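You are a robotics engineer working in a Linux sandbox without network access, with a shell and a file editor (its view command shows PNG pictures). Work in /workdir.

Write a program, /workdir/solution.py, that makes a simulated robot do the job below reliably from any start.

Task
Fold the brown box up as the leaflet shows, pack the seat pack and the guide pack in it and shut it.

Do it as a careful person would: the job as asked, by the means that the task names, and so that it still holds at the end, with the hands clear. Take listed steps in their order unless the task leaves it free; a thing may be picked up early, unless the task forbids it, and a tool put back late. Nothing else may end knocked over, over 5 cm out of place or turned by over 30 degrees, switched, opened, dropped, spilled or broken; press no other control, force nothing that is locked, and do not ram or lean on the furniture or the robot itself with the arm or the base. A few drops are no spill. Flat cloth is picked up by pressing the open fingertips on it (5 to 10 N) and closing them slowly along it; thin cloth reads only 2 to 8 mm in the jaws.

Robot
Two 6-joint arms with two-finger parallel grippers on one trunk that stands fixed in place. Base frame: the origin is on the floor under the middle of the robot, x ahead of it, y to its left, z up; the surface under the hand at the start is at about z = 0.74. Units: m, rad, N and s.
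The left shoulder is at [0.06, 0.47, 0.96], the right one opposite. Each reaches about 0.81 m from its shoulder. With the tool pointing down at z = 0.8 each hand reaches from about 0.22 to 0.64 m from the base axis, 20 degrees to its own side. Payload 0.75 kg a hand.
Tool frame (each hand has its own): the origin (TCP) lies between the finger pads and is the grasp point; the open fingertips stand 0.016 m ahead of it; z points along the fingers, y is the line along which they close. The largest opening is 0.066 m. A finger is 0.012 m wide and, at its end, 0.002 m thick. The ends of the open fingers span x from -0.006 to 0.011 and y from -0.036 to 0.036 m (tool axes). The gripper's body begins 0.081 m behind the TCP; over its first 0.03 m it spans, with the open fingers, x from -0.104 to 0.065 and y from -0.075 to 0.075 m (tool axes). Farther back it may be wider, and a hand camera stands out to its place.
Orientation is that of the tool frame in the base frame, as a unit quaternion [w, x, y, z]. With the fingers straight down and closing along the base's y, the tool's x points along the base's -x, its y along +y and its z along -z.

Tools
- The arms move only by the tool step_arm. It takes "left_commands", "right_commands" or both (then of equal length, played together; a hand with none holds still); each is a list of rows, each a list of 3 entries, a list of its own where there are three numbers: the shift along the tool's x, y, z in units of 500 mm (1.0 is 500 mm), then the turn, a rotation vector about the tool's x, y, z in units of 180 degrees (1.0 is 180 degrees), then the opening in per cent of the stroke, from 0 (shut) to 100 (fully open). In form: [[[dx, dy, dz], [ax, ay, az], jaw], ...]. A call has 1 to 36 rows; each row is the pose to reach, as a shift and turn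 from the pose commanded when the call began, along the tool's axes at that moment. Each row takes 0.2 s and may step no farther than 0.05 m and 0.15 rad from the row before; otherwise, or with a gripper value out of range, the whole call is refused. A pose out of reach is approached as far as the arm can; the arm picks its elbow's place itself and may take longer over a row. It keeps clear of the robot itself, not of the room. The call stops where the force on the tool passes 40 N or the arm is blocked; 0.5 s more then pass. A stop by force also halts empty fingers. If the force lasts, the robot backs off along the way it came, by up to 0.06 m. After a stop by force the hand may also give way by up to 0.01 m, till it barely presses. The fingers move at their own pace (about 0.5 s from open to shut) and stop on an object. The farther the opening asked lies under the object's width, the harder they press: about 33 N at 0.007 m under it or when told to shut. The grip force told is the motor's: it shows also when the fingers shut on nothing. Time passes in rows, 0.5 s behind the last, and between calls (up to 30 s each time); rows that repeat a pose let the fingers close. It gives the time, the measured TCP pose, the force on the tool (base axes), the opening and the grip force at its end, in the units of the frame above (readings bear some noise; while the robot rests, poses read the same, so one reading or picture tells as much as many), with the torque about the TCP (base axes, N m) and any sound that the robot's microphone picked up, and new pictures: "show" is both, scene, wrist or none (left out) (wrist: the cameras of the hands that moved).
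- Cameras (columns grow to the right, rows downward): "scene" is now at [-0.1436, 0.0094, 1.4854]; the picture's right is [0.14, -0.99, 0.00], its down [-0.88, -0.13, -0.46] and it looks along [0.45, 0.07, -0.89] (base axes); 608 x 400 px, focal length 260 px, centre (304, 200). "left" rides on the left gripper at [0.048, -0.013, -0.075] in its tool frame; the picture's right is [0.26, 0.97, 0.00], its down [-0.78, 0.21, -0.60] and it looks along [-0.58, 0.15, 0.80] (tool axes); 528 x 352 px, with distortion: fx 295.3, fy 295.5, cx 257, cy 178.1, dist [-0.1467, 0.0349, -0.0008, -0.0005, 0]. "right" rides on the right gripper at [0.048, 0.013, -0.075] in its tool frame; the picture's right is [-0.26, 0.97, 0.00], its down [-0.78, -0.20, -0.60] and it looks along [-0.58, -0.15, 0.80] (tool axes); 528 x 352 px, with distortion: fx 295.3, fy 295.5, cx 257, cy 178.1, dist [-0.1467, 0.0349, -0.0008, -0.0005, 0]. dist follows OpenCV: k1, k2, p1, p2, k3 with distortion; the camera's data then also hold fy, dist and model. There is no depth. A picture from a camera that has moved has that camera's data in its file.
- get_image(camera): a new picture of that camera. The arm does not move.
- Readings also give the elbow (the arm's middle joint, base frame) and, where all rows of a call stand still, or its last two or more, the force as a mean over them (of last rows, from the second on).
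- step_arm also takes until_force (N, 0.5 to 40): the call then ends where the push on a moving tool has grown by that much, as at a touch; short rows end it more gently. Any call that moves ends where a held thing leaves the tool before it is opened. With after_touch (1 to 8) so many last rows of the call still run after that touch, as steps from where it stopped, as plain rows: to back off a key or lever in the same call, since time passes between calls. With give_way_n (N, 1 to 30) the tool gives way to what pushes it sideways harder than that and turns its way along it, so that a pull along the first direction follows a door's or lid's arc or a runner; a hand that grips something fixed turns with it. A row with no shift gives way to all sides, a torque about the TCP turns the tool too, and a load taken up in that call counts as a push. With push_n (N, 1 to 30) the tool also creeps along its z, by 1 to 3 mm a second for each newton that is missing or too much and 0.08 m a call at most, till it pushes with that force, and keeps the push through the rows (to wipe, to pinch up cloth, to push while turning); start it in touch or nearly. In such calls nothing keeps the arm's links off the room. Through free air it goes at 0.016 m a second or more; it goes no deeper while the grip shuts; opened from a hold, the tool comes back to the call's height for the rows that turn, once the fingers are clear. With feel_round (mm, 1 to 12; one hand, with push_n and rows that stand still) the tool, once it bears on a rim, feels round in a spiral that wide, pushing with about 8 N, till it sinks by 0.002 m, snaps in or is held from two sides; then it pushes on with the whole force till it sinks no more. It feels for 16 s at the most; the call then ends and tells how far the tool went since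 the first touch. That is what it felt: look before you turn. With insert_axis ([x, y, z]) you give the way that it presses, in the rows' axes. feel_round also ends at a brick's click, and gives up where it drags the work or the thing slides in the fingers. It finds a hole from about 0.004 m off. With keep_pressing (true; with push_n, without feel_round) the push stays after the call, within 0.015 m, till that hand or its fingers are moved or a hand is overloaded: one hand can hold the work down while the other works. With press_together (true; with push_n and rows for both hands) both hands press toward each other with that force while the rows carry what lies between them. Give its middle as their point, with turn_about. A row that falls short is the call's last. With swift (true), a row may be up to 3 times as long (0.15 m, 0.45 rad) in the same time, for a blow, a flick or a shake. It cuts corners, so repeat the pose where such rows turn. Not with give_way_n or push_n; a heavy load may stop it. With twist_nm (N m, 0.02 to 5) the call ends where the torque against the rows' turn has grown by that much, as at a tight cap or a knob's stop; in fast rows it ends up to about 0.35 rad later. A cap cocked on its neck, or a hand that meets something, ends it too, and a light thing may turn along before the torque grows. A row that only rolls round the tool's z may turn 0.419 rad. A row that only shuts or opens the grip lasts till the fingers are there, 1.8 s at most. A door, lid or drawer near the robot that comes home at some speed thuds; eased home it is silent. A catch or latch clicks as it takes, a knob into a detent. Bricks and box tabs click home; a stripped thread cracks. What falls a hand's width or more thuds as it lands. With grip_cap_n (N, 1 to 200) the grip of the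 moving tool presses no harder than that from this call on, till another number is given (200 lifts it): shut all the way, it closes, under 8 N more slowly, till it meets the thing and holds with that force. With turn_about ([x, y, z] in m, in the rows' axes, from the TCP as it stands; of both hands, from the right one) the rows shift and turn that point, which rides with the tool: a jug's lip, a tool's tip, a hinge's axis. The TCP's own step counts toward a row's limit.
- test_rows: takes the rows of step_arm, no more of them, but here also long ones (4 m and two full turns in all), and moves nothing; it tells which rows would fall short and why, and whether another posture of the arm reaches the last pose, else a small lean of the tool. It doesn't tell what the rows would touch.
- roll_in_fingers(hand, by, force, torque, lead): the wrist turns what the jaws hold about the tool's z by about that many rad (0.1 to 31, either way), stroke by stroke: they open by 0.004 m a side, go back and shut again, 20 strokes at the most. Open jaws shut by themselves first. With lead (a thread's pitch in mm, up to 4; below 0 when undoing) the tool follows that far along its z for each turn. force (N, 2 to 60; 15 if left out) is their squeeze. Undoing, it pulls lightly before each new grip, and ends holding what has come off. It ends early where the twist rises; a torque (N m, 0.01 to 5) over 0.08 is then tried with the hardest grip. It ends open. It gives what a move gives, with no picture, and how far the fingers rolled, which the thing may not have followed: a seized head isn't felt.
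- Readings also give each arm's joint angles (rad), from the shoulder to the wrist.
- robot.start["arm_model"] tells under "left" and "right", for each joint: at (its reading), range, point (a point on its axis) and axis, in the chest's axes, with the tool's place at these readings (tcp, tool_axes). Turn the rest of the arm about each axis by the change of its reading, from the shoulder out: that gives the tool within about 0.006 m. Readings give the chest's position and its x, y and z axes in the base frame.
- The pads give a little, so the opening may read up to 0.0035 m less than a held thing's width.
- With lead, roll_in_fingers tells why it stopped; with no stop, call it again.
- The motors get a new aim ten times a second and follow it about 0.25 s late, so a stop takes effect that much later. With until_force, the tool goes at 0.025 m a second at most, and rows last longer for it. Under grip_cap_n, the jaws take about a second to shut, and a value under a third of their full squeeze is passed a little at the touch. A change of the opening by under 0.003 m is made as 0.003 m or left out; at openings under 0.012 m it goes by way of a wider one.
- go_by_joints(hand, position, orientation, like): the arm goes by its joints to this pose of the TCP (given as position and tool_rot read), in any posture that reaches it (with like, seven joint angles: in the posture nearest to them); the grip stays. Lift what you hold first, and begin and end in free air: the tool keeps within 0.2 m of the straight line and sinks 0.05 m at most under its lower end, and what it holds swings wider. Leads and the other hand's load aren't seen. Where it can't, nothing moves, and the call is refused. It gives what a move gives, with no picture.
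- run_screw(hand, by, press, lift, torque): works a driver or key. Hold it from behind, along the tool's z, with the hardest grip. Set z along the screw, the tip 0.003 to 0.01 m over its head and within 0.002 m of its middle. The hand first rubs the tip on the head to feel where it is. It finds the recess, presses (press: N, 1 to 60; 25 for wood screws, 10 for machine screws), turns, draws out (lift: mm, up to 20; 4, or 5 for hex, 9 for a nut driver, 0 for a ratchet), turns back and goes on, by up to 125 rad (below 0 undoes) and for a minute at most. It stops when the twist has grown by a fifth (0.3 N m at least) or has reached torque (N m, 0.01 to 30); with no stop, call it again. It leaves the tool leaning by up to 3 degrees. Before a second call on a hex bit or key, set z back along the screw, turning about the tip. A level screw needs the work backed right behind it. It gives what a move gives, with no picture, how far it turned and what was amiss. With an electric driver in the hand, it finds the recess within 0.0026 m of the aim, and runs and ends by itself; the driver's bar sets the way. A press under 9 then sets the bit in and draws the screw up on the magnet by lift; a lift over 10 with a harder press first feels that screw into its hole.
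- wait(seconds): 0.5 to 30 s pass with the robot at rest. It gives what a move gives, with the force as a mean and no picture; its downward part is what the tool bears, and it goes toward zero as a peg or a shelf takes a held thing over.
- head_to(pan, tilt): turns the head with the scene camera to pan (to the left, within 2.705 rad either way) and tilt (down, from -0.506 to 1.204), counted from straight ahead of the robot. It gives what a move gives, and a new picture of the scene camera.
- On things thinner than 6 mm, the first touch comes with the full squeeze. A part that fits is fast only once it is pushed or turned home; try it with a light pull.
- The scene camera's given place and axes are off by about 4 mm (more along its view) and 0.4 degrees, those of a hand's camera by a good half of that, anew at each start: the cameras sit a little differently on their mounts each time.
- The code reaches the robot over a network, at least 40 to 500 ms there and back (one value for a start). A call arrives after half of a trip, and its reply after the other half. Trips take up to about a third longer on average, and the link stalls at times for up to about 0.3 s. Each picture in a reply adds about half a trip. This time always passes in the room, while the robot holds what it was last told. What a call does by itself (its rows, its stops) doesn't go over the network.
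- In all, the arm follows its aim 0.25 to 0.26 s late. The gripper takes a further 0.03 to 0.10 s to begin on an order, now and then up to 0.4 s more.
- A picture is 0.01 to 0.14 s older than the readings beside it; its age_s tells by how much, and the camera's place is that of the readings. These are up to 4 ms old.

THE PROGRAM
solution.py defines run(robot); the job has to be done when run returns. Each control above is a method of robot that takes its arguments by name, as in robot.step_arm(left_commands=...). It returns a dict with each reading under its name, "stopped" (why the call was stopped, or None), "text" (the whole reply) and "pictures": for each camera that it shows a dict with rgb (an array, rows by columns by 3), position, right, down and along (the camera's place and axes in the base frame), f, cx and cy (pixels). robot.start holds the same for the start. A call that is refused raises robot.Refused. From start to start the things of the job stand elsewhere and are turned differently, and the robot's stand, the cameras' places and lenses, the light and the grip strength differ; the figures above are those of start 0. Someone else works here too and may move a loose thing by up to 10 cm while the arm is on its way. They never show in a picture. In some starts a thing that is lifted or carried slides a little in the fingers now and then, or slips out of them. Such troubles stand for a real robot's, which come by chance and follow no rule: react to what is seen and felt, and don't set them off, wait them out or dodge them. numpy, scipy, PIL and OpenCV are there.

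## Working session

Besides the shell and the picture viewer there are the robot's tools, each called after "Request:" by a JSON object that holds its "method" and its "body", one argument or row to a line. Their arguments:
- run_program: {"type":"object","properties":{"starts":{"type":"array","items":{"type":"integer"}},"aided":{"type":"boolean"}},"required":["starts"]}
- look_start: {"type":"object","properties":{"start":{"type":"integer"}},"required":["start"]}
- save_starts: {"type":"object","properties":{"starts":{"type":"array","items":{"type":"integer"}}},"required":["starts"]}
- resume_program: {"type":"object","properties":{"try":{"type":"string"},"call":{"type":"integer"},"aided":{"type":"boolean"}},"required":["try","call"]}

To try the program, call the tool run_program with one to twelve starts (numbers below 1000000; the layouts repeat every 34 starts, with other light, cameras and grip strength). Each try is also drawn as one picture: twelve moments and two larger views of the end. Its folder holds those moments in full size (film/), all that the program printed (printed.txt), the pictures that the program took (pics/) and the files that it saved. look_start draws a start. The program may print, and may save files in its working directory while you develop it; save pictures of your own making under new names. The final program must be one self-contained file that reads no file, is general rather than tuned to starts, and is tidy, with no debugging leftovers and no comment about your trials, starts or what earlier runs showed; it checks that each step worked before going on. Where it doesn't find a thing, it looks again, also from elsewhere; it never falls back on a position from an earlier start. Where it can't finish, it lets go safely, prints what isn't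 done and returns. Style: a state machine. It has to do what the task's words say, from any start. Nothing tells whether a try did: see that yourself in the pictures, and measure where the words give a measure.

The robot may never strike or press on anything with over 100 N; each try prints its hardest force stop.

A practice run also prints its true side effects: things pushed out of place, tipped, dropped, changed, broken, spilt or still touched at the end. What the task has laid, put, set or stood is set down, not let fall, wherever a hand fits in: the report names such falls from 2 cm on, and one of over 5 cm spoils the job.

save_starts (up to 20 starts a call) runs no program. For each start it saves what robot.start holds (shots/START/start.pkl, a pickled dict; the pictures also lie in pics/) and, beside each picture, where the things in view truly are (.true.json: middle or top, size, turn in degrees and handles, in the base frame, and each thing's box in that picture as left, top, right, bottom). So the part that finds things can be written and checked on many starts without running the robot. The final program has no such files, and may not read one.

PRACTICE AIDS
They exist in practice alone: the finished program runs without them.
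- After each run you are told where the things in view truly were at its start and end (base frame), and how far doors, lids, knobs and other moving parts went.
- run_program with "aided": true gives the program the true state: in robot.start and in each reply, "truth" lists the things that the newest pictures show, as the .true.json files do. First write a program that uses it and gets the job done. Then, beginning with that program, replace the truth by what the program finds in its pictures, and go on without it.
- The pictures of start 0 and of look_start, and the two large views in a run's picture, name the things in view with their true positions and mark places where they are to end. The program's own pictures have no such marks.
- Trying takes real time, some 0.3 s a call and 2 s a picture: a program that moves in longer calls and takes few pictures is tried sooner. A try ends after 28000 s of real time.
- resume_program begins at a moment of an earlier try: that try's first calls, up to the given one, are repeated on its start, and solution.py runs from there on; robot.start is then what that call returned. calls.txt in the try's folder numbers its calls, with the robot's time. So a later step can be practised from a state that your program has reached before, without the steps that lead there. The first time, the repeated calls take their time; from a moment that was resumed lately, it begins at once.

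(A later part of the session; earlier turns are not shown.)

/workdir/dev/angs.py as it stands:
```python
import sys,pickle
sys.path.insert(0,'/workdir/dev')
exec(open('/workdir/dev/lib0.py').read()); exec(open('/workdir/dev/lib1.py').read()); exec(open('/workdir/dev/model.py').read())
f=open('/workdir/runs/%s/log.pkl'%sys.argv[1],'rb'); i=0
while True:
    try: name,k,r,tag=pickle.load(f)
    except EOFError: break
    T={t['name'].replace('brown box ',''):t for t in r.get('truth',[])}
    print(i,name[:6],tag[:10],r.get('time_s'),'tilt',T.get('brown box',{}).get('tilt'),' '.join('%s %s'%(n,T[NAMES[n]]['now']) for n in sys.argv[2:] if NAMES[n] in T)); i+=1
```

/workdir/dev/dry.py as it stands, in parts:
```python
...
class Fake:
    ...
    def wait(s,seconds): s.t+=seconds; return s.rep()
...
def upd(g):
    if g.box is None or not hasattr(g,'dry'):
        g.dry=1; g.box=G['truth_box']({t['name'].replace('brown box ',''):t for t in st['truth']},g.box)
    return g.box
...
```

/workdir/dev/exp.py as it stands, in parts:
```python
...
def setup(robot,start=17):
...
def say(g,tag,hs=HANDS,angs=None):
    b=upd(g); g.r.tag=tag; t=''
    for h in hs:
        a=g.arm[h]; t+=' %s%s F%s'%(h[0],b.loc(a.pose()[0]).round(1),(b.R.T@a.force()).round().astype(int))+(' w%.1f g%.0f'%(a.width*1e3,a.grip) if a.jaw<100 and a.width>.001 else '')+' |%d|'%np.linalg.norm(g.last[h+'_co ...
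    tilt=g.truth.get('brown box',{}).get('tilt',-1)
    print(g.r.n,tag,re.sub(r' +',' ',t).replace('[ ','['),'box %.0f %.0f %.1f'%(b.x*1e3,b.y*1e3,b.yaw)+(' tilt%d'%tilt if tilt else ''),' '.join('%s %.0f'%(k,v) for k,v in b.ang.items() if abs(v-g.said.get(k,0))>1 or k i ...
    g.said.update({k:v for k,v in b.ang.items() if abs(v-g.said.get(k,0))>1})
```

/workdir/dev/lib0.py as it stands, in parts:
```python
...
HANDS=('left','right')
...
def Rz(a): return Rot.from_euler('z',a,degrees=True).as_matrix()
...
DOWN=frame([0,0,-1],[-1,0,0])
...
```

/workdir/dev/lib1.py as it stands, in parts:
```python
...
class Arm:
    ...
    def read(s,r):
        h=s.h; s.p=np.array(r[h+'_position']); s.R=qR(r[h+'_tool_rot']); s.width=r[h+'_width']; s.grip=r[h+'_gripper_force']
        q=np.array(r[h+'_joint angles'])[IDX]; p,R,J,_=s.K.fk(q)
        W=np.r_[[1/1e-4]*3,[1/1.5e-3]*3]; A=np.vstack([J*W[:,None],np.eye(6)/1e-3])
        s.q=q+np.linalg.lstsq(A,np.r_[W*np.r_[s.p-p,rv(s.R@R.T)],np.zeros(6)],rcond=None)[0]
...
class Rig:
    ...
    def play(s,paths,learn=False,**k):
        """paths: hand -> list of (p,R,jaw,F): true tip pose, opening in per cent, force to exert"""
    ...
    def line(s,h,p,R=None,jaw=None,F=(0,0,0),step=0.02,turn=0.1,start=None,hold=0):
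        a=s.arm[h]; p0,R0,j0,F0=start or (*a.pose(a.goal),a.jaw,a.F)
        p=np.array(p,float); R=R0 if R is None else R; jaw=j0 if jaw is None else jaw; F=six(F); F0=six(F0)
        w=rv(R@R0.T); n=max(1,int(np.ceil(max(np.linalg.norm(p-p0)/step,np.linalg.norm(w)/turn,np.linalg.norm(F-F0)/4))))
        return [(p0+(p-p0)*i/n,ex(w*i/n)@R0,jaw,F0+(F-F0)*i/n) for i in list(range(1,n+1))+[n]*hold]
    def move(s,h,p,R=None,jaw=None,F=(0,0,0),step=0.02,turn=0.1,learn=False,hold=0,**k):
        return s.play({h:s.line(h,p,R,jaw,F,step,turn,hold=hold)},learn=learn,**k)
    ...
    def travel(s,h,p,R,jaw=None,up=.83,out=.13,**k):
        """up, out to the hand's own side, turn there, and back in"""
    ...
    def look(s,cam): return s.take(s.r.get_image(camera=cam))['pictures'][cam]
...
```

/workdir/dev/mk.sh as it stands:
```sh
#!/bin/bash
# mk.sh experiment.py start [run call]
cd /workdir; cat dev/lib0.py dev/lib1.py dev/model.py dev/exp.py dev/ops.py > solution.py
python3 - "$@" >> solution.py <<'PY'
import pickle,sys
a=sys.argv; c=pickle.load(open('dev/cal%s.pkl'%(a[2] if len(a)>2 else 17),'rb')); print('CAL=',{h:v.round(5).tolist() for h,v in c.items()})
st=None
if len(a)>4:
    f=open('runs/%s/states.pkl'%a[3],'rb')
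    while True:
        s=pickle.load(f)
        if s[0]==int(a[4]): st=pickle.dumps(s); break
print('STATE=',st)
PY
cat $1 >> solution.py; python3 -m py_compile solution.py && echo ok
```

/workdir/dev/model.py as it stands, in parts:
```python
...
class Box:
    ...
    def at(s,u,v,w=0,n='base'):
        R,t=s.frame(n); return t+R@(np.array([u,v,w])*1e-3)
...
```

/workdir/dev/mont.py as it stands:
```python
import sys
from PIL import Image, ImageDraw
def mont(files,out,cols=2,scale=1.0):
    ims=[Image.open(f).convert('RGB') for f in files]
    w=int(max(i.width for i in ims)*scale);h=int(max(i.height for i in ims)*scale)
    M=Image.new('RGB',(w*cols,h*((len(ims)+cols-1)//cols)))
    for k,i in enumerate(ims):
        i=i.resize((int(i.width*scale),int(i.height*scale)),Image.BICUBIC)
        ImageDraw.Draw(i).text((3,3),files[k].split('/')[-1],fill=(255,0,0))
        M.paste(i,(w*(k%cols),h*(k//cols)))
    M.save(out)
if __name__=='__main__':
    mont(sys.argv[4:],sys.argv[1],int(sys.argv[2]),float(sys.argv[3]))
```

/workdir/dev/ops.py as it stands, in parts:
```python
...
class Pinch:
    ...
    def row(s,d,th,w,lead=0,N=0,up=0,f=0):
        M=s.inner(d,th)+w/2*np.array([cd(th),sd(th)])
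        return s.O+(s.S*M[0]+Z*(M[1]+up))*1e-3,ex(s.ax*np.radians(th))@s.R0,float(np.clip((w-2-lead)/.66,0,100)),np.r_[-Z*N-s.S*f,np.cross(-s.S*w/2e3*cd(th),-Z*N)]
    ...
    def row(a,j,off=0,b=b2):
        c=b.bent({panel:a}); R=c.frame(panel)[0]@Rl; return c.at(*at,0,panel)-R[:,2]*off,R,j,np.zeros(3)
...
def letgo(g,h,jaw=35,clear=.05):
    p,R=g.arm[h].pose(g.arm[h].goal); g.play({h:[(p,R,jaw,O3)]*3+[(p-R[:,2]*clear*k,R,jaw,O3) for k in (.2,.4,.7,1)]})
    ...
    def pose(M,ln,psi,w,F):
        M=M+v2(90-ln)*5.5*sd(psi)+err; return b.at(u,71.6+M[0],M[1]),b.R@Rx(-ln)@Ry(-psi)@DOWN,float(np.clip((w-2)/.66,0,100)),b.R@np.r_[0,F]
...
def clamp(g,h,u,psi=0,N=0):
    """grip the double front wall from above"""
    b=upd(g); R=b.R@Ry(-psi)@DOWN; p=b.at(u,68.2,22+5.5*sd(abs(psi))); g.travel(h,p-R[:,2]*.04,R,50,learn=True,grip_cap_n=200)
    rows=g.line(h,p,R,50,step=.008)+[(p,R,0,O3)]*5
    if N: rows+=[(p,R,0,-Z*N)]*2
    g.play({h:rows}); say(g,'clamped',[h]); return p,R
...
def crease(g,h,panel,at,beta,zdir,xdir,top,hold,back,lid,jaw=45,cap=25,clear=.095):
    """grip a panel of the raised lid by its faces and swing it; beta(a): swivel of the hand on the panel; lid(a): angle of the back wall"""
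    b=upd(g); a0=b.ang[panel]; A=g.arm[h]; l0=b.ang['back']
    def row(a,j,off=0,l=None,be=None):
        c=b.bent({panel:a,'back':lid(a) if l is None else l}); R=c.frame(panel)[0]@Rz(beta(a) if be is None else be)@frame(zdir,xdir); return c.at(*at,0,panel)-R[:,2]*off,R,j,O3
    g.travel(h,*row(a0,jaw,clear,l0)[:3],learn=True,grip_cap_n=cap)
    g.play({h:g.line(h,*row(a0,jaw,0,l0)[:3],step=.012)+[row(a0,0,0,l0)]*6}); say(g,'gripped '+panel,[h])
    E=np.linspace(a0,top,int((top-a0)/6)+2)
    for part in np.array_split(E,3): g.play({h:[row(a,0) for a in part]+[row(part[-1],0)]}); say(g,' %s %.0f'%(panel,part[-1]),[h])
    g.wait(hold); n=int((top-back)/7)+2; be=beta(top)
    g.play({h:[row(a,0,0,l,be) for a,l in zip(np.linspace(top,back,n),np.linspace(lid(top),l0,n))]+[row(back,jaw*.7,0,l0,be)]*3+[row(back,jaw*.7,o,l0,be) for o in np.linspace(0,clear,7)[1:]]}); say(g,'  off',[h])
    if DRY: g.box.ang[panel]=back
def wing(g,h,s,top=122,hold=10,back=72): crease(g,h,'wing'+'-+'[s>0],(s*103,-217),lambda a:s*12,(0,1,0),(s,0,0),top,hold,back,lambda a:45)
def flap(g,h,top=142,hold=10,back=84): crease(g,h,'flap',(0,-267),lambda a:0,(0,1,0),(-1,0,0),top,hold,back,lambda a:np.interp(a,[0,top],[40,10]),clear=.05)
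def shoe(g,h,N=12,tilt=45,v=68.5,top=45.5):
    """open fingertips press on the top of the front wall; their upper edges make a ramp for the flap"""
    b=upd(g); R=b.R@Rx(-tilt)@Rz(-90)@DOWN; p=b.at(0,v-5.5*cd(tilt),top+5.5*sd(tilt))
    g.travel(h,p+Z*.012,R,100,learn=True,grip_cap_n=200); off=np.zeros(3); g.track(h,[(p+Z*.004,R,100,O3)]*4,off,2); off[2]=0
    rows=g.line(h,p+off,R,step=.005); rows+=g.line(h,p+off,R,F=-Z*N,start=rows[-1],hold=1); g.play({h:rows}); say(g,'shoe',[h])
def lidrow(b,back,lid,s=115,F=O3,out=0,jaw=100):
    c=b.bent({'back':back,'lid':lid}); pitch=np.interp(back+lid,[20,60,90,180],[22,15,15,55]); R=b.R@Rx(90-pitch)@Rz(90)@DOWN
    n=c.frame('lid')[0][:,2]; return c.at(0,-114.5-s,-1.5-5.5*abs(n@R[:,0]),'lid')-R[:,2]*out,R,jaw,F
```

```bash
cd /workdir; python3 - <<'E'
s=open('dev/ops.py').read()
a=s.index('def wing('); b=s.index('def shoe(')
s=s[:a]+'''def wing(g,h,s,top=146,hold=10,back=87): crease(g,h,'wing'+'-+'[s>0],(s*103,-219),lambda a:s*24,(0,1,0),(-1,0,0),top,hold,back,lambda a:np.interp(a,[0,40],[g.l0,60 if s>0 else 45]))
def flap(g,h,top=144,hold=10,back=86): crease(g,h,'flap',(0,-267),lambda a:0,(0,1,0),(-1,0,0),top,hold,back,lambda a:np.interp(a,[0,top],[g.l0,14]),clear=.05)
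def steer(g,h,x,y,yaw):
    b=upd(g); p,R=g.arm[h].pose(g.arm[h].goal); T=Rz(yaw-b.yaw); g.move(h,np.array([x,y,b.z])+T@(p-b.at(0,0)),T@R,step=.012,turn=.06); g.move(h,*g.arm[h].pose(g.arm[h].goal),F=-Z*6,hold=1)
    if DRY: g.box.x,g.box.y,g.box.yaw=x,y,yaw
    g.look('scene'); say(g,'steered',[h])
'''+s[b:]
s=s.replace("l0=b.ang['back']\n    def row(a,j,off=0,l=None","l0=g.l0=b.ang['back']\n    def row(a,j,off=0,l=None")
open('dev/ops.py','w').write(s)
E
cat > dev/x/e24.py <<'E'
def run(robot):
    g=setup(robot); h,o='left','right'; b=upd(g); T=('back','lid','flap','wing+','wing-')
    g.travel(o,np.array([.36,-.4,1.0]),DOWN,up=.98); g.look('scene'); clamp(g,h,-30,30,6)
    for s in (1,-1):
        steer(g,h,.385,-.09,-10 if s>0 else 20); wing(g,o,s); g.look('scene')
    steer(g,h,.385,-.11,0); flap(g,o); g.look('scene'); say(g,'folded',HANDS,T); b=upd(g)
    b0=b.ang['back']; g.travel(o,*lidrow(b,b0-5,0,125,out=.04)[:3],learn=True,up=.95)
    letgo(g,h,50); shoe(g,h); g.look('scene')
    rows=g.line(o,*lidrow(b,b0-5,0,125)[:3])+[lidrow(b,a,0,np.interp(a,[b0,60],[125,115])) for a in np.linspace(b0,90,14)]
    g.play({o:rows}); say(g,'up',HANDS,T); g.look('scene')
    for l0,l1 in ((0,30),(30,42),(42,50),(50,58),(58,66),(66,72),(72,78)):
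        g.play({o:[lidrow(b,90,l) for l in np.linspace(l0,l1,int((l1-l0)/3)+1)[1:]]},show='scene'); say(g,'lid %d'%l1,HANDS,T)
E
dev/mk.sh dev/x/e24.py 17 049_start17 189; python3 dev/dry.py 049_start17 189
```

```text
ok
time 149 gaps {'l.finger+1/top': (14.4, 128), 'l.finger-1/top': (13.9, 128)}
left lo [ 0.39  0.09  0.89 -0.67  0.53 -1.95] hi [1.25 1.02 2.13 1.2  1.28 1.83] min|q5| 0.53
right lo [-0.31 -0.18  1.16 -0.74  0.51 -2.79] hi [0.88 0.91 2.44 1.6  1.85 2.11] min|q5| 0.51
```

Request:
{"method": "resume_program", "body": {
  "try": "049_start17",
  "call": 189,
  "aided": true
}}

```text
start 17: the program ran to its end; ended at 713 s after 55 calls; force stops 0; side effects: set box front is still touched; set box roll is still touched; set box lid is still touched; set box flap is still touched; picture: runs/052_start17/film.png
truly, at the start (base frame, m): brown box middle [0.388, 0.015, 0.741], turned 175.0 degrees; seat pack middle [0.349, 0.347, 0.752], turned 72.0 degrees; brown box inside top [0.388, 0.013, 0.743], turned 175.0 degrees; guide pack middle [0.453, 0.274, 0.75], turned -45.0 degrees; brown box right side middle [0.285, 0.024, 0.741], turned to 0.0 degrees (shut 90.0, open 0.0); brown box right back ear middle [0.277, -0.068, 0.741], turned to 0.0 degrees (shut 90.0, open 0.0); brown box back wall middle [0.38, -0.078, 0.741], turned to -0.0 degrees (shut 90.0, open 0.0); brown box right front ear middle [0.293, 0.119, 0.741], turned to -0.0 degrees (shut 90.0, open 0.0); brown box right lid wing middle [0.279, -0.16, 0.741], turned to 0.0 degrees (shut 90.0, open 0.0); brown box front wall middle [0.396, 0.108, 0.741], turned to -0.0 degrees (shut 90.0, open 0.0); brown box lid middle [0.372, -0.166, 0.741], turned to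 0.0 degrees (shut 90.0, open 0.0); brown box inner wall middle [0.4, 0.157, 0.741], turned to 0.0 degrees (shut 90.0, open 0.0); brown box wall top middle [0.398, 0.133, 0.741], turned to -0.0 degrees (shut 90.0, open 0.0); brown box left side middle [0.491, 0.006, 0.741], turned to 0.0 degrees (shut 90.0, open 0.0); brown box left back ear middle [0.482, -0.086, 0.741], turned to 0.0 degrees (shut 90.0, open 0.0); brown box left front ear middle [0.498, 0.101, 0.741], turned to -0.0 degrees (shut 90.0, open 0.0)
truly, at the end (base frame, m): brown box middle [0.384, -0.107, 0.744], turned 180.0 degrees; seat pack middle [0.349, 0.347, 0.752], turned 72.0 degrees; guide pack middle [0.453, 0.274, 0.75], turned -45.0 degrees; brown box lid flap middle [0.384, -0.042, 0.81], turned to 84.2 degrees (shut 90.0, open 0.0); brown box front wall middle [0.385, -0.035, 0.763], turned to 89.6 degrees (shut 90.0, open 0.0); brown box lid middle [0.384, -0.112, 0.808], turned to 71.1 degrees (shut 90.0, open 0.0); brown box left lid wing middle [0.462, -0.106, 0.794], turned to 86.5 degrees (shut 90.0, open 0.0); brown box right lid wing middle [0.306, -0.105, 0.794], turned to 86.5 degrees (shut 90.0, open 0.0); brown box right side middle [0.302, -0.106, 0.766], turned to 88.5 degrees (shut 90.0, open 0.0); leaflet middle [0.701, -0.083, 0.873], turned -109.0 degrees
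truly, parts that move: brown box right side turns from 90 (shut) to 0 (open) degrees: 0 at the start, 0 to 88.7 on the way, 88.5 at the end; brown box right back ear turns from 90 (shut) to 0 (open) degrees: 0 at the start, 0 to 91.6 on the way, 91.6 at the end; brown box back wall turns from 90 (shut) to 0 (open) degrees: -0 at the start, -0 to 90.7 on the way, 90.7 at the end; brown box right front ear turns from 90 (shut) to 0 (open) degrees: -0 at the start, -0 to -0 on the way, -0 at the end; brown box right lid wing turns from 90 (shut) to 0 (open) degrees: 0 at the start, -0.5 to 144.2 on the way, 86.5 at the end; brown box front wall turns from 90 (shut) to 0 (open) degrees: -0 at the start, -0 to 90.3 on the way, 89.6 at the end; brown box lid turns from 90 (shut) to 0 (open) degrees: 0 at the start, -0.9 to 71.1 on the way, 71.1 at the end; brown box inner wall turns from 90 (shut) to 0 (open) degrees: 0 at the start, 0 to 105.2 on the way, 104.6 at the end
```

```bash
cd /workdir; cat $(ls -dt runs/*/ | head -1)out.txt; ls $(ls -dt runs/*/ | head -1)pics | grep png | tr '\n' ' '
```

```text
193 clamped  l[-30.7 66.6 25. ] F[2 -2 -8] w8.3 g29 |12| box 387 -110 -0.4 front 90 top 76 inner 104 back 39 side+ 89 fear+ 90 bear+ 87 side- 89 fear- 90 bear- 88
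196 steered  l[-30.4 66.3 25.3] F[0 1 -4] w8.3 g29 |10| box 385 -88 -9.6 
198 gripped wing+  r[104.7 -185.9 92. ] F[-1 1 0] w1.9 g24 |7| box 384 -87 -9.6 back 38
199  wing+ 47  r[96.9 -131.9 136.5] F[0 2 -7] w1.9 g24 |17| box 384 -87 -9.7 back 55 lid 3 wing+ 45
200  wing+ 99  r[73.5 -127.8 139.2] F[1 2 -7] w1.9 g24 |19| box 384 -87 -9.0 tilt1 wing+ 98
201  wing+ 146  r[55.1 -135.1 135.2] F[5 5 -9] w1.9 g24 |16| box 385 -86 -9.0 back 56 flap -6 wing+ 144
203   off  r[80.2 -215.6 197.8] F[-1 -2 3] w21.0 g0 |8| box 384 -86 -9.2 back 39 lid 0 flap -1 wing+ 86
207 steered  l[-31.5 67.5 24.9] F[-1 0 -3] w8.3 g29 |14| box 388 -92 19.6 
209 gripped wing-  r[-100.5 -187.6 93.6] F[3 2 -3] w1.9 g29 |11| box 388 -92 19.6 
210  wing- 47  r[-93.7 -164.3 118.6] F[3 3 -4] w1.9 g29 |13| box 388 -93 19.6 back 46 lid -1 wing- 45
211  wing- 99  r[-72.5 -159.4 123.7] F[0 0 -1] w1.9 g29 |14| box 388 -93 19.6 wing- 98
212  wing- 146  r[-54.5 -168. 115.7] F[1 1 1] w1.9 g29 |17| box 388 -93 19.6 back 43 lid 1 flap -11 wing- 144
214   off  r[-80.2 -213.8 197. ] F[-1 -1 2] w21.0 g0 |9| box 388 -93 19.6 back 40 lid -1 flap -1 wing- 86
218 steered  l[-30.8 66.8 25.1] F[-1 1 -3] w8.3 g29 |25| box 385 -109 0.2 
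220 gripped flap  r[3.2 -224.9 123.1] F[1 2 -1] w1.9 g29 |6| box 384 -108 0.0 back 39 flap -0
221  flap 45  r[2.6 -227. 112.1] F[3 2 -16] w1.9 g29 |13| box 384 -108 0.0 back 31 flap 43
222  flap 98  r[3.4 -225.5 83.1] F[0 1 5] w1.9 g29 |11| box 384 -108 -0.0 back 21 flap 97
223  flap 144  r[5.2 -223.7 47.8] F[0 1 4] w1.9 g29 |14| box 383 -109 -0.4 back 12 flap 144
225   off  r[2.6 -169.2 167.4] F[-1 1 4] w21.0 g0 |8| box 383 -108 0.0 back 27 flap 86
226 folded  l[-31.2 66.9 25.2] F[-1 1 2] w8.3 g30 |1| r[2.6 -169.2 167.4] F[-1 1 4] w21.0 g0 |8| box 383 -108 0.0 back 27 lid 0 flap 86 wing+ 86 wing- 86
234 shoe  l[-1.2 69.5 42.4] F[0 -1 -2] |10| box 383 -108 -0.0 top 74 back 25
236 up  l[-1.1 69. 42.3] F[0 -2 -2] |10| r[1.7 -79. 155.9] F[1 4 -1] |10| box 383 -108 0.0 tilt1 back 82 lid 8 flap 86 bear+ 89 wing+ 86 bear- 89 wing- 86
238 lid 30  l[-1. 69.1 42.5] F[0 -2 -2] |10| r[1.7 -20.9 141.8] F[1 4 -4] |14| box 383 -108 0.0 tilt1 back 91 lid 27 flap 86 bear+ 90 wing+ 86 bear- 90 wing- 86
239 lid 42  l[-1. 69.1 42.5] F[0 -2 -2] |9| r[1.7 -1.3 129. ] F[1 4 -3] |15| box 383 -108 0.0 tilt1 back 91 lid 39 flap 86 wing+ 86 wing- 86
240 lid 50  l[-0.9 69.1 42.5] F[0 -2 -2] |10| r[1.9 9.9 117.6] F[1 3 -3] |14| box 383 -108 0.0 tilt1 back 91 lid 48 flap 86 wing+ 86 wing- 86
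241 lid 58  l[-1.2 69.4 42.3] F[0 -2 -2] |11| r[1.8 20.1 105.2] F[0 4 -5] |14| box 383 -108 -0.2 tilt1 back 91 lid 57 flap 86 wing+ 86 wing- 86
242 lid 66  l[-1.2 69.4 42.3] F[0 -2 -2] |10| r[2.1 27.9 92.6] F[2 6 -8] |15| box 383 -108 -0.2 tilt1 back 91 lid 65 flap 86 wing+ 86 wing- 86
243 lid 72  l[-1.2 69.8 41.9] F[1 -2 -2] |9| r[1.9 32.8 82.2] F[2 7 -9] |16| box 383 -108 -0.4 tilt1 back 91 lid 70 flap 86 wing+ 86 wing- 86
244 lid 78  l[-1.2 70.5 41.3] F[2 -6 -5] |12| r[2.3 33.8 81.1] F[6 15 -16] |31| box 384 -107 -0.5 tilt2 back 91 lid 71 flap 84 bear+ 92 wing+ 86 bear- 92 wing- 86
240_right.png 240_scene.png 242_scene.png 247_scene.png 255_scene.png 258_scene.png 266_scene.png 269_scene.png 277_scene.png 286_scene.png 288_scene.png 289_scene.png 290_scene.png 291_scene.png 292_scene.png 293_scene.png 294_scene.png 295_scene.png 
```

```bash
cd /workdir; cat > dev/x/e25.py <<'E'
def run(robot):
    g=setup(robot); h,o='left','right'; b=upd(g); T=('back','lid','flap','top'); g.look('left')
    g.play({o:[lidrow(b,90,l) for l in (60,62,64)]}); say(g,'lid',HANDS,T); g.look('left')
    g.play({o:[lidrow(b,90,l) for l in (66,68,70)]}); say(g,'lid',HANDS,T); g.look('left')
    p,R=g.arm[h].pose(); g.move(h,p+Z*.003,R); say(g,'unload',HANDS,T); g.look('left')
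    for v,z in ((66,50),(62,51),(58,52)): g.move(h,b.at(0,v,z),R,hold=2); say(g,'push',HANDS,T); g.look('left')
    for l in (73,76,79): g.play({o:[lidrow(b,90,l-1.5),lidrow(b,90,l)]},show='scene'); say(g,'lid %d'%l,HANDS,T); g.look('left')
    g.move(h,b.at(0,76,52),R); g.move(h,b.at(0,82,30),R); g.move(h,b.at(0,77,30),R); say(g,'backstop',HANDS,T); g.look('left')
    for l in (83,87,90,92,94): g.play({o:[lidrow(b,90,l-1.5),lidrow(b,90,l)]},show='scene'); say(g,'lid %d'%l,HANDS,T); g.look('left')
    p,R=g.arm[o].pose(); g.move(o,p+Z*.05,R,step=.005,show='scene'); say(g,'off',HANDS,T); g.look('left'); g.wait(10); g.look('scene'); say(g,'later',HANDS,T)
E
dev/mk.sh dev/x/e25.py 17 052_start17 241; python3 dev/dry.py 052_start17 241
```

```text
ok
time 32 gaps {'l.finger+1/finger-1': (0.0, 8), 'l.finger-1/finger+1': (0.0, 8), 'l.bigcam/bigcam': (0.0, 8)}
left lo [ 0.81  0.69  1.41  1.    0.53 -1.61] hi [ 0.85  0.78  1.52  1.14  0.58 -1.42] min|q5| 0.53
right lo [ 0.63  0.41  1.71  0.73  0.58 -1.98] hi [ 0.73  0.61  1.87  1.23  0.68 -1.45] min|q5| 0.58
```

Request:
{"method": "resume_program", "body": {
  "try": "052_start17",
  "call": 241,
  "aided": true
}}

```text
start 17: the program ran to its end; ended at 743 s after 37 calls; force stops 0; side effects: none; picture: runs/053_start17/film.png
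truly, at the start (base frame, m): brown box middle [0.388, 0.015, 0.741], turned 175.0 degrees; seat pack middle [0.349, 0.347, 0.752], turned 72.0 degrees; brown box inside top [0.388, 0.013, 0.743], turned 175.0 degrees; guide pack middle [0.453, 0.274, 0.75], turned -45.0 degrees; brown box right side middle [0.285, 0.024, 0.741], turned to 0.0 degrees (shut 90.0, open 0.0); brown box right back ear middle [0.277, -0.068, 0.741], turned to 0.0 degrees (shut 90.0, open 0.0); brown box back wall middle [0.38, -0.078, 0.741], turned to -0.0 degrees (shut 90.0, open 0.0); brown box right front ear middle [0.293, 0.119, 0.741], turned to -0.0 degrees (shut 90.0, open 0.0); brown box right lid wing middle [0.279, -0.16, 0.741], turned to 0.0 degrees (shut 90.0, open 0.0); brown box front wall middle [0.396, 0.108, 0.741], turned to -0.0 degrees (shut 90.0, open 0.0); brown box lid middle [0.372, -0.166, 0.741], turned to 0.0 degrees (shut 90.0, open 0.0); brown box inner wall middle [0.4, 0.157, 0.741], turned to 0.0 degrees (shut 90.0, open 0.0); brown box wall top middle [0.398, 0.133, 0.741], turned to -0.0 degrees (shut 90.0, open 0.0); brown box left side middle [0.491, 0.006, 0.741], turned to 0.0 degrees (shut 90.0, open 0.0); brown box left back ear middle [0.482, -0.086, 0.741], turned to 0.0 degrees (shut 90.0, open 0.0); brown box left front ear middle [0.498, 0.101, 0.741], turned to -0.0 degrees (shut 90.0, open 0.0)
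truly, at the end (base frame, m): brown box middle [0.381, -0.111, 0.741], turned 178.0 degrees; seat pack middle [0.349, 0.347, 0.752], turned 72.0 degrees; brown box inside top [0.381, -0.113, 0.743], turned 178.0 degrees; guide pack middle [0.453, 0.274, 0.75], turned -45.0 degrees; brown box wall top middle [0.383, -0.043, 0.786], turned to 73.9 degrees (shut 90.0, open 0.0); brown box front wall middle [0.383, -0.039, 0.763], turned to 89.6 degrees (shut 90.0, open 0.0); brown box inner wall middle [0.383, -0.046, 0.765], turned to 104.7 degrees (shut 90.0, open 0.0); brown box lid flap middle [0.383, -0.05, 0.761], turned to 87.9 degrees (shut 90.0, open 0.0); brown box lid middle [0.381, -0.116, 0.781], turned to 92.4 degrees (shut 90.0, open 0.0); brown box left lid wing middle [0.459, -0.116, 0.765], turned to 87.5 degrees (shut 90.0, open 0.0); brown box right side middle [0.3, -0.109, 0.763], turned to 89.4 degrees (shut 90.0, open 0.0); brown box left side middle [0.463, -0.113, 0.763], turned to 89.4 degrees (shut 90.0, open 0.0); leaflet middle [0.701, -0.083, 0.873], turned -109.0 degrees
truly, parts that move: brown box right side turns from 90 (shut) to 0 (open) degrees: 0 at the start, 0 to 89.4 on the way, 89.4 at the end; brown box right back ear turns from 90 (shut) to 0 (open) degrees: 0 at the start, 0 to 97.2 on the way, 89.8 at the end; brown box back wall turns from 90 (shut) to 0 (open) degrees: -0 at the start, -0 to 90.9 on the way, 90.4 at the end; brown box right front ear turns from 90 (shut) to 0 (open) degrees: -0 at the start, -0 to -0 on the way, -0 at the end; brown box right lid wing turns from 90 (shut) to 0 (open) degrees: 0 at the start, -0.5 to 144.2 on the way, 87.2 at the end; brown box front wall turns from 90 (shut) to 0 (open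) degrees: -0 at the start, -0 to 90.7 on the way, 89.6 at the end; brown box lid turns from 90 (shut) to 0 (open) degrees: 0 at the start, -0.9 to 92.4 on the way, 92.4 at the end; brown box inner wall turns from 90 (shut) to 0 (open) degrees: 0 at the start, 0 to 105.2 on the way, 104.7 at the end
```

```bash
cd /workdir; cat $(ls -dt runs/*/ | head -1)out.txt; ls $(ls -dt runs/*/ | head -1)pics | grep png | tr '\n' ' '
```

```text
243 lid  l[-1.1 69.4 42.5] F[0 -2 -2] |9| r[1.5 28.3 96.2] F[0 4 -6] |14| box 383 -108 -0.2 tilt1 front 90 top 74 inner 105 back 91 lid 63 flap 86 side+ 89 fear+ 90 bear+ 90 wing+ 86 side- 88 fear- 90 bear- 90 wing- 86
245 lid  l[-1.2 69.7 42.2] F[1 -2 -3] |9| r[1.6 34.1 85.7] F[0 3 -5] |14| box 383 -108 -0.4 tilt1 top 74 back 91 lid 69 flap 86
247 unload  l[-1.9 70.7 43.1] F[0 1 2] |20| r[1.6 35.3 85.4] F[0 1 -2] |15| box 382 -107 -0.7 top 74 back 91 lid 69 flap 86
249 push  l[-1.7 68.3 46. ] F[-2 1 5] |11| r[1.5 35.4 85.8] F[0 1 -2] |14| box 382 -106 -1.1 top 74 back 91 lid 69 flap 86
251 push  l[-1.7 65.2 45.4] F[0 -3 -1] |24| r[1.8 35. 86.2] F[0 2 -3] |10| box 383 -106 -1.5 top 74 back 91 lid 69 flap 92
253 push  l[-1.4 65.1 45.5] F[2 -9 -5] |23| r[1.9 35.5 86.3] F[0 4 -5] |11| box 384 -108 -1.3 front 91 top 74 back 91 lid 69 flap 92
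255 lid 73  l[-1.6 64.8 45.6] F[2 -8 -5] |20| r[1.8 35.3 86. ] F[3 11 -14] |23| box 385 -108 -1.5 top 74 back 91 lid 69 flap 92
257 lid 76  l[-1.5 65.1 45.6] F[2 -8 -4] |22| r[1.9 37.4 84.5] F[5 15 -19] |28| box 385 -108 -1.3 top 74 back 91 lid 70 flap 95 bear+ 93 bear- 93
259 lid 79  l[-1.3 65. 46.5] F[1 -6 -2] |17| r[1.4 43.1 72.6] F[5 11 -12] |14| box 384 -110 -1.1 front 90 top 74 back 91 lid 76 flap 98 bear+ 97 bear- 97
263 backstop  l[-1.6 82.7 26.8] F[0 -2 -1] |17| r[1.4 45.9 69. ] F[2 4 -4] |10| box 382 -111 -1.7 top 74 back 90 lid 79 flap 96 bear+ 90 bear- 90
265 lid 83  l[-1.5 82.3 26.8] F[0 -1 -1] |17| r[1.1 46.3 63.3] F[3 7 -10] |14| box 382 -111 -1.7 top 74 back 90 lid 82 flap 96
267 lid 87  l[-1.3 81.9 27. ] F[0 -2 -1] |15| r[1.2 47.4 54.9] F[2 6 -11] |15| box 382 -111 -1.7 top 74 back 90 lid 86 flap 94
269 lid 90  l[-1.3 81.7 27.1] F[0 -2 -2] |13| r[1.2 47.6 49.1] F[1 3 -8] |15| box 382 -111 -1.7 top 74 back 90 lid 89 flap 91
271 lid 92  l[-1.2 81.5 27.2] F[0 -2 -2] |11| r[0.9 47.8 45.5] F[1 4 -5] |13| box 382 -111 -1.7 top 74 back 91 lid 90 flap 90
273 lid 94  l[-1.8 80.5 27.2] F[0 -2 -2] |12| r[1.2 48. 43. ] F[1 2 -6] |7| box 382 -110 -1.7 top 74 back 91 lid 92 flap 90
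275 off  l[-0.6 80.7 27.2] F[0 -2 -2] |10| r[1.5 49.1 92.8] F[0 0 -1] |9| box 381 -111 -1.5 top 74 back 90 lid 92 flap 90
278 later  l[-0.9 79.9 26.5] F[1 -2 -2] |7| r[3. 50. 96.7] F[0 1 0] |7| box 381 -111 -1.5 top 74 back 90 lid 92 flap 90
297_scene.png 298_left.png 300_left.png 302_left.png 304_left.png 306_left.png 308_left.png 310_left.png 311_scene.png 312_left.png 313_scene.png 314_left.png 315_scene.png 316_left.png 320_left.png 321_scene.png 322_left.png 323_scene.png 324_left.png 325_scene.png 326_left.png 327_scene.png 328_left.png 329_scene.png 330_left.png 331_scene.png 332_left.png 334_scene.png 
```

```bash
cd /workdir; P=runs/053_start17/pics; python3 dev/mont.py /tmp/a.png 3 1.0 $P/298_left.png $P/302_left.png $P/306_left.png $P/310_left.png $P/314_left.png $P/316_left.png $P/320_left.png $P/332_left.png $P/334_scene.png; python3 dev/angs.py 053_start17 lid flap back | tail -12
```

```text
26 step_a lid 83 726.1 tilt 0 lid 85.9 flap 93.6 back 90.5
27 get_im lid 87 None tilt 0 lid 85.9 flap 93.5 back 90.5
28 step_a lid 87 727.2 tilt 0 lid 88.8 flap 91.4 back 90.5
29 get_im lid 90 None tilt 0 lid 88.9 flap 91.4 back 90.5
30 step_a lid 90 728.2 tilt 0 lid 90.5 flap 89.9 back 90.6
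31 get_im lid 92 None tilt 0 lid 90.7 back 90.6
32 step_a lid 92 729.3 tilt 0 lid 92.1 back 90.6
33 get_im lid 94 None tilt 0 lid 92.1 back 90.6
34 step_a lid 94 732.2 tilt 0 lid 92.4 back 90.4
35 get_im off None tilt 0 lid 92.4 back 90.4
36 wait off 742.8 tilt 0 lid 92.4 back 90.4
37 get_im off None tilt 0 lid 92.4 back 90.4
```

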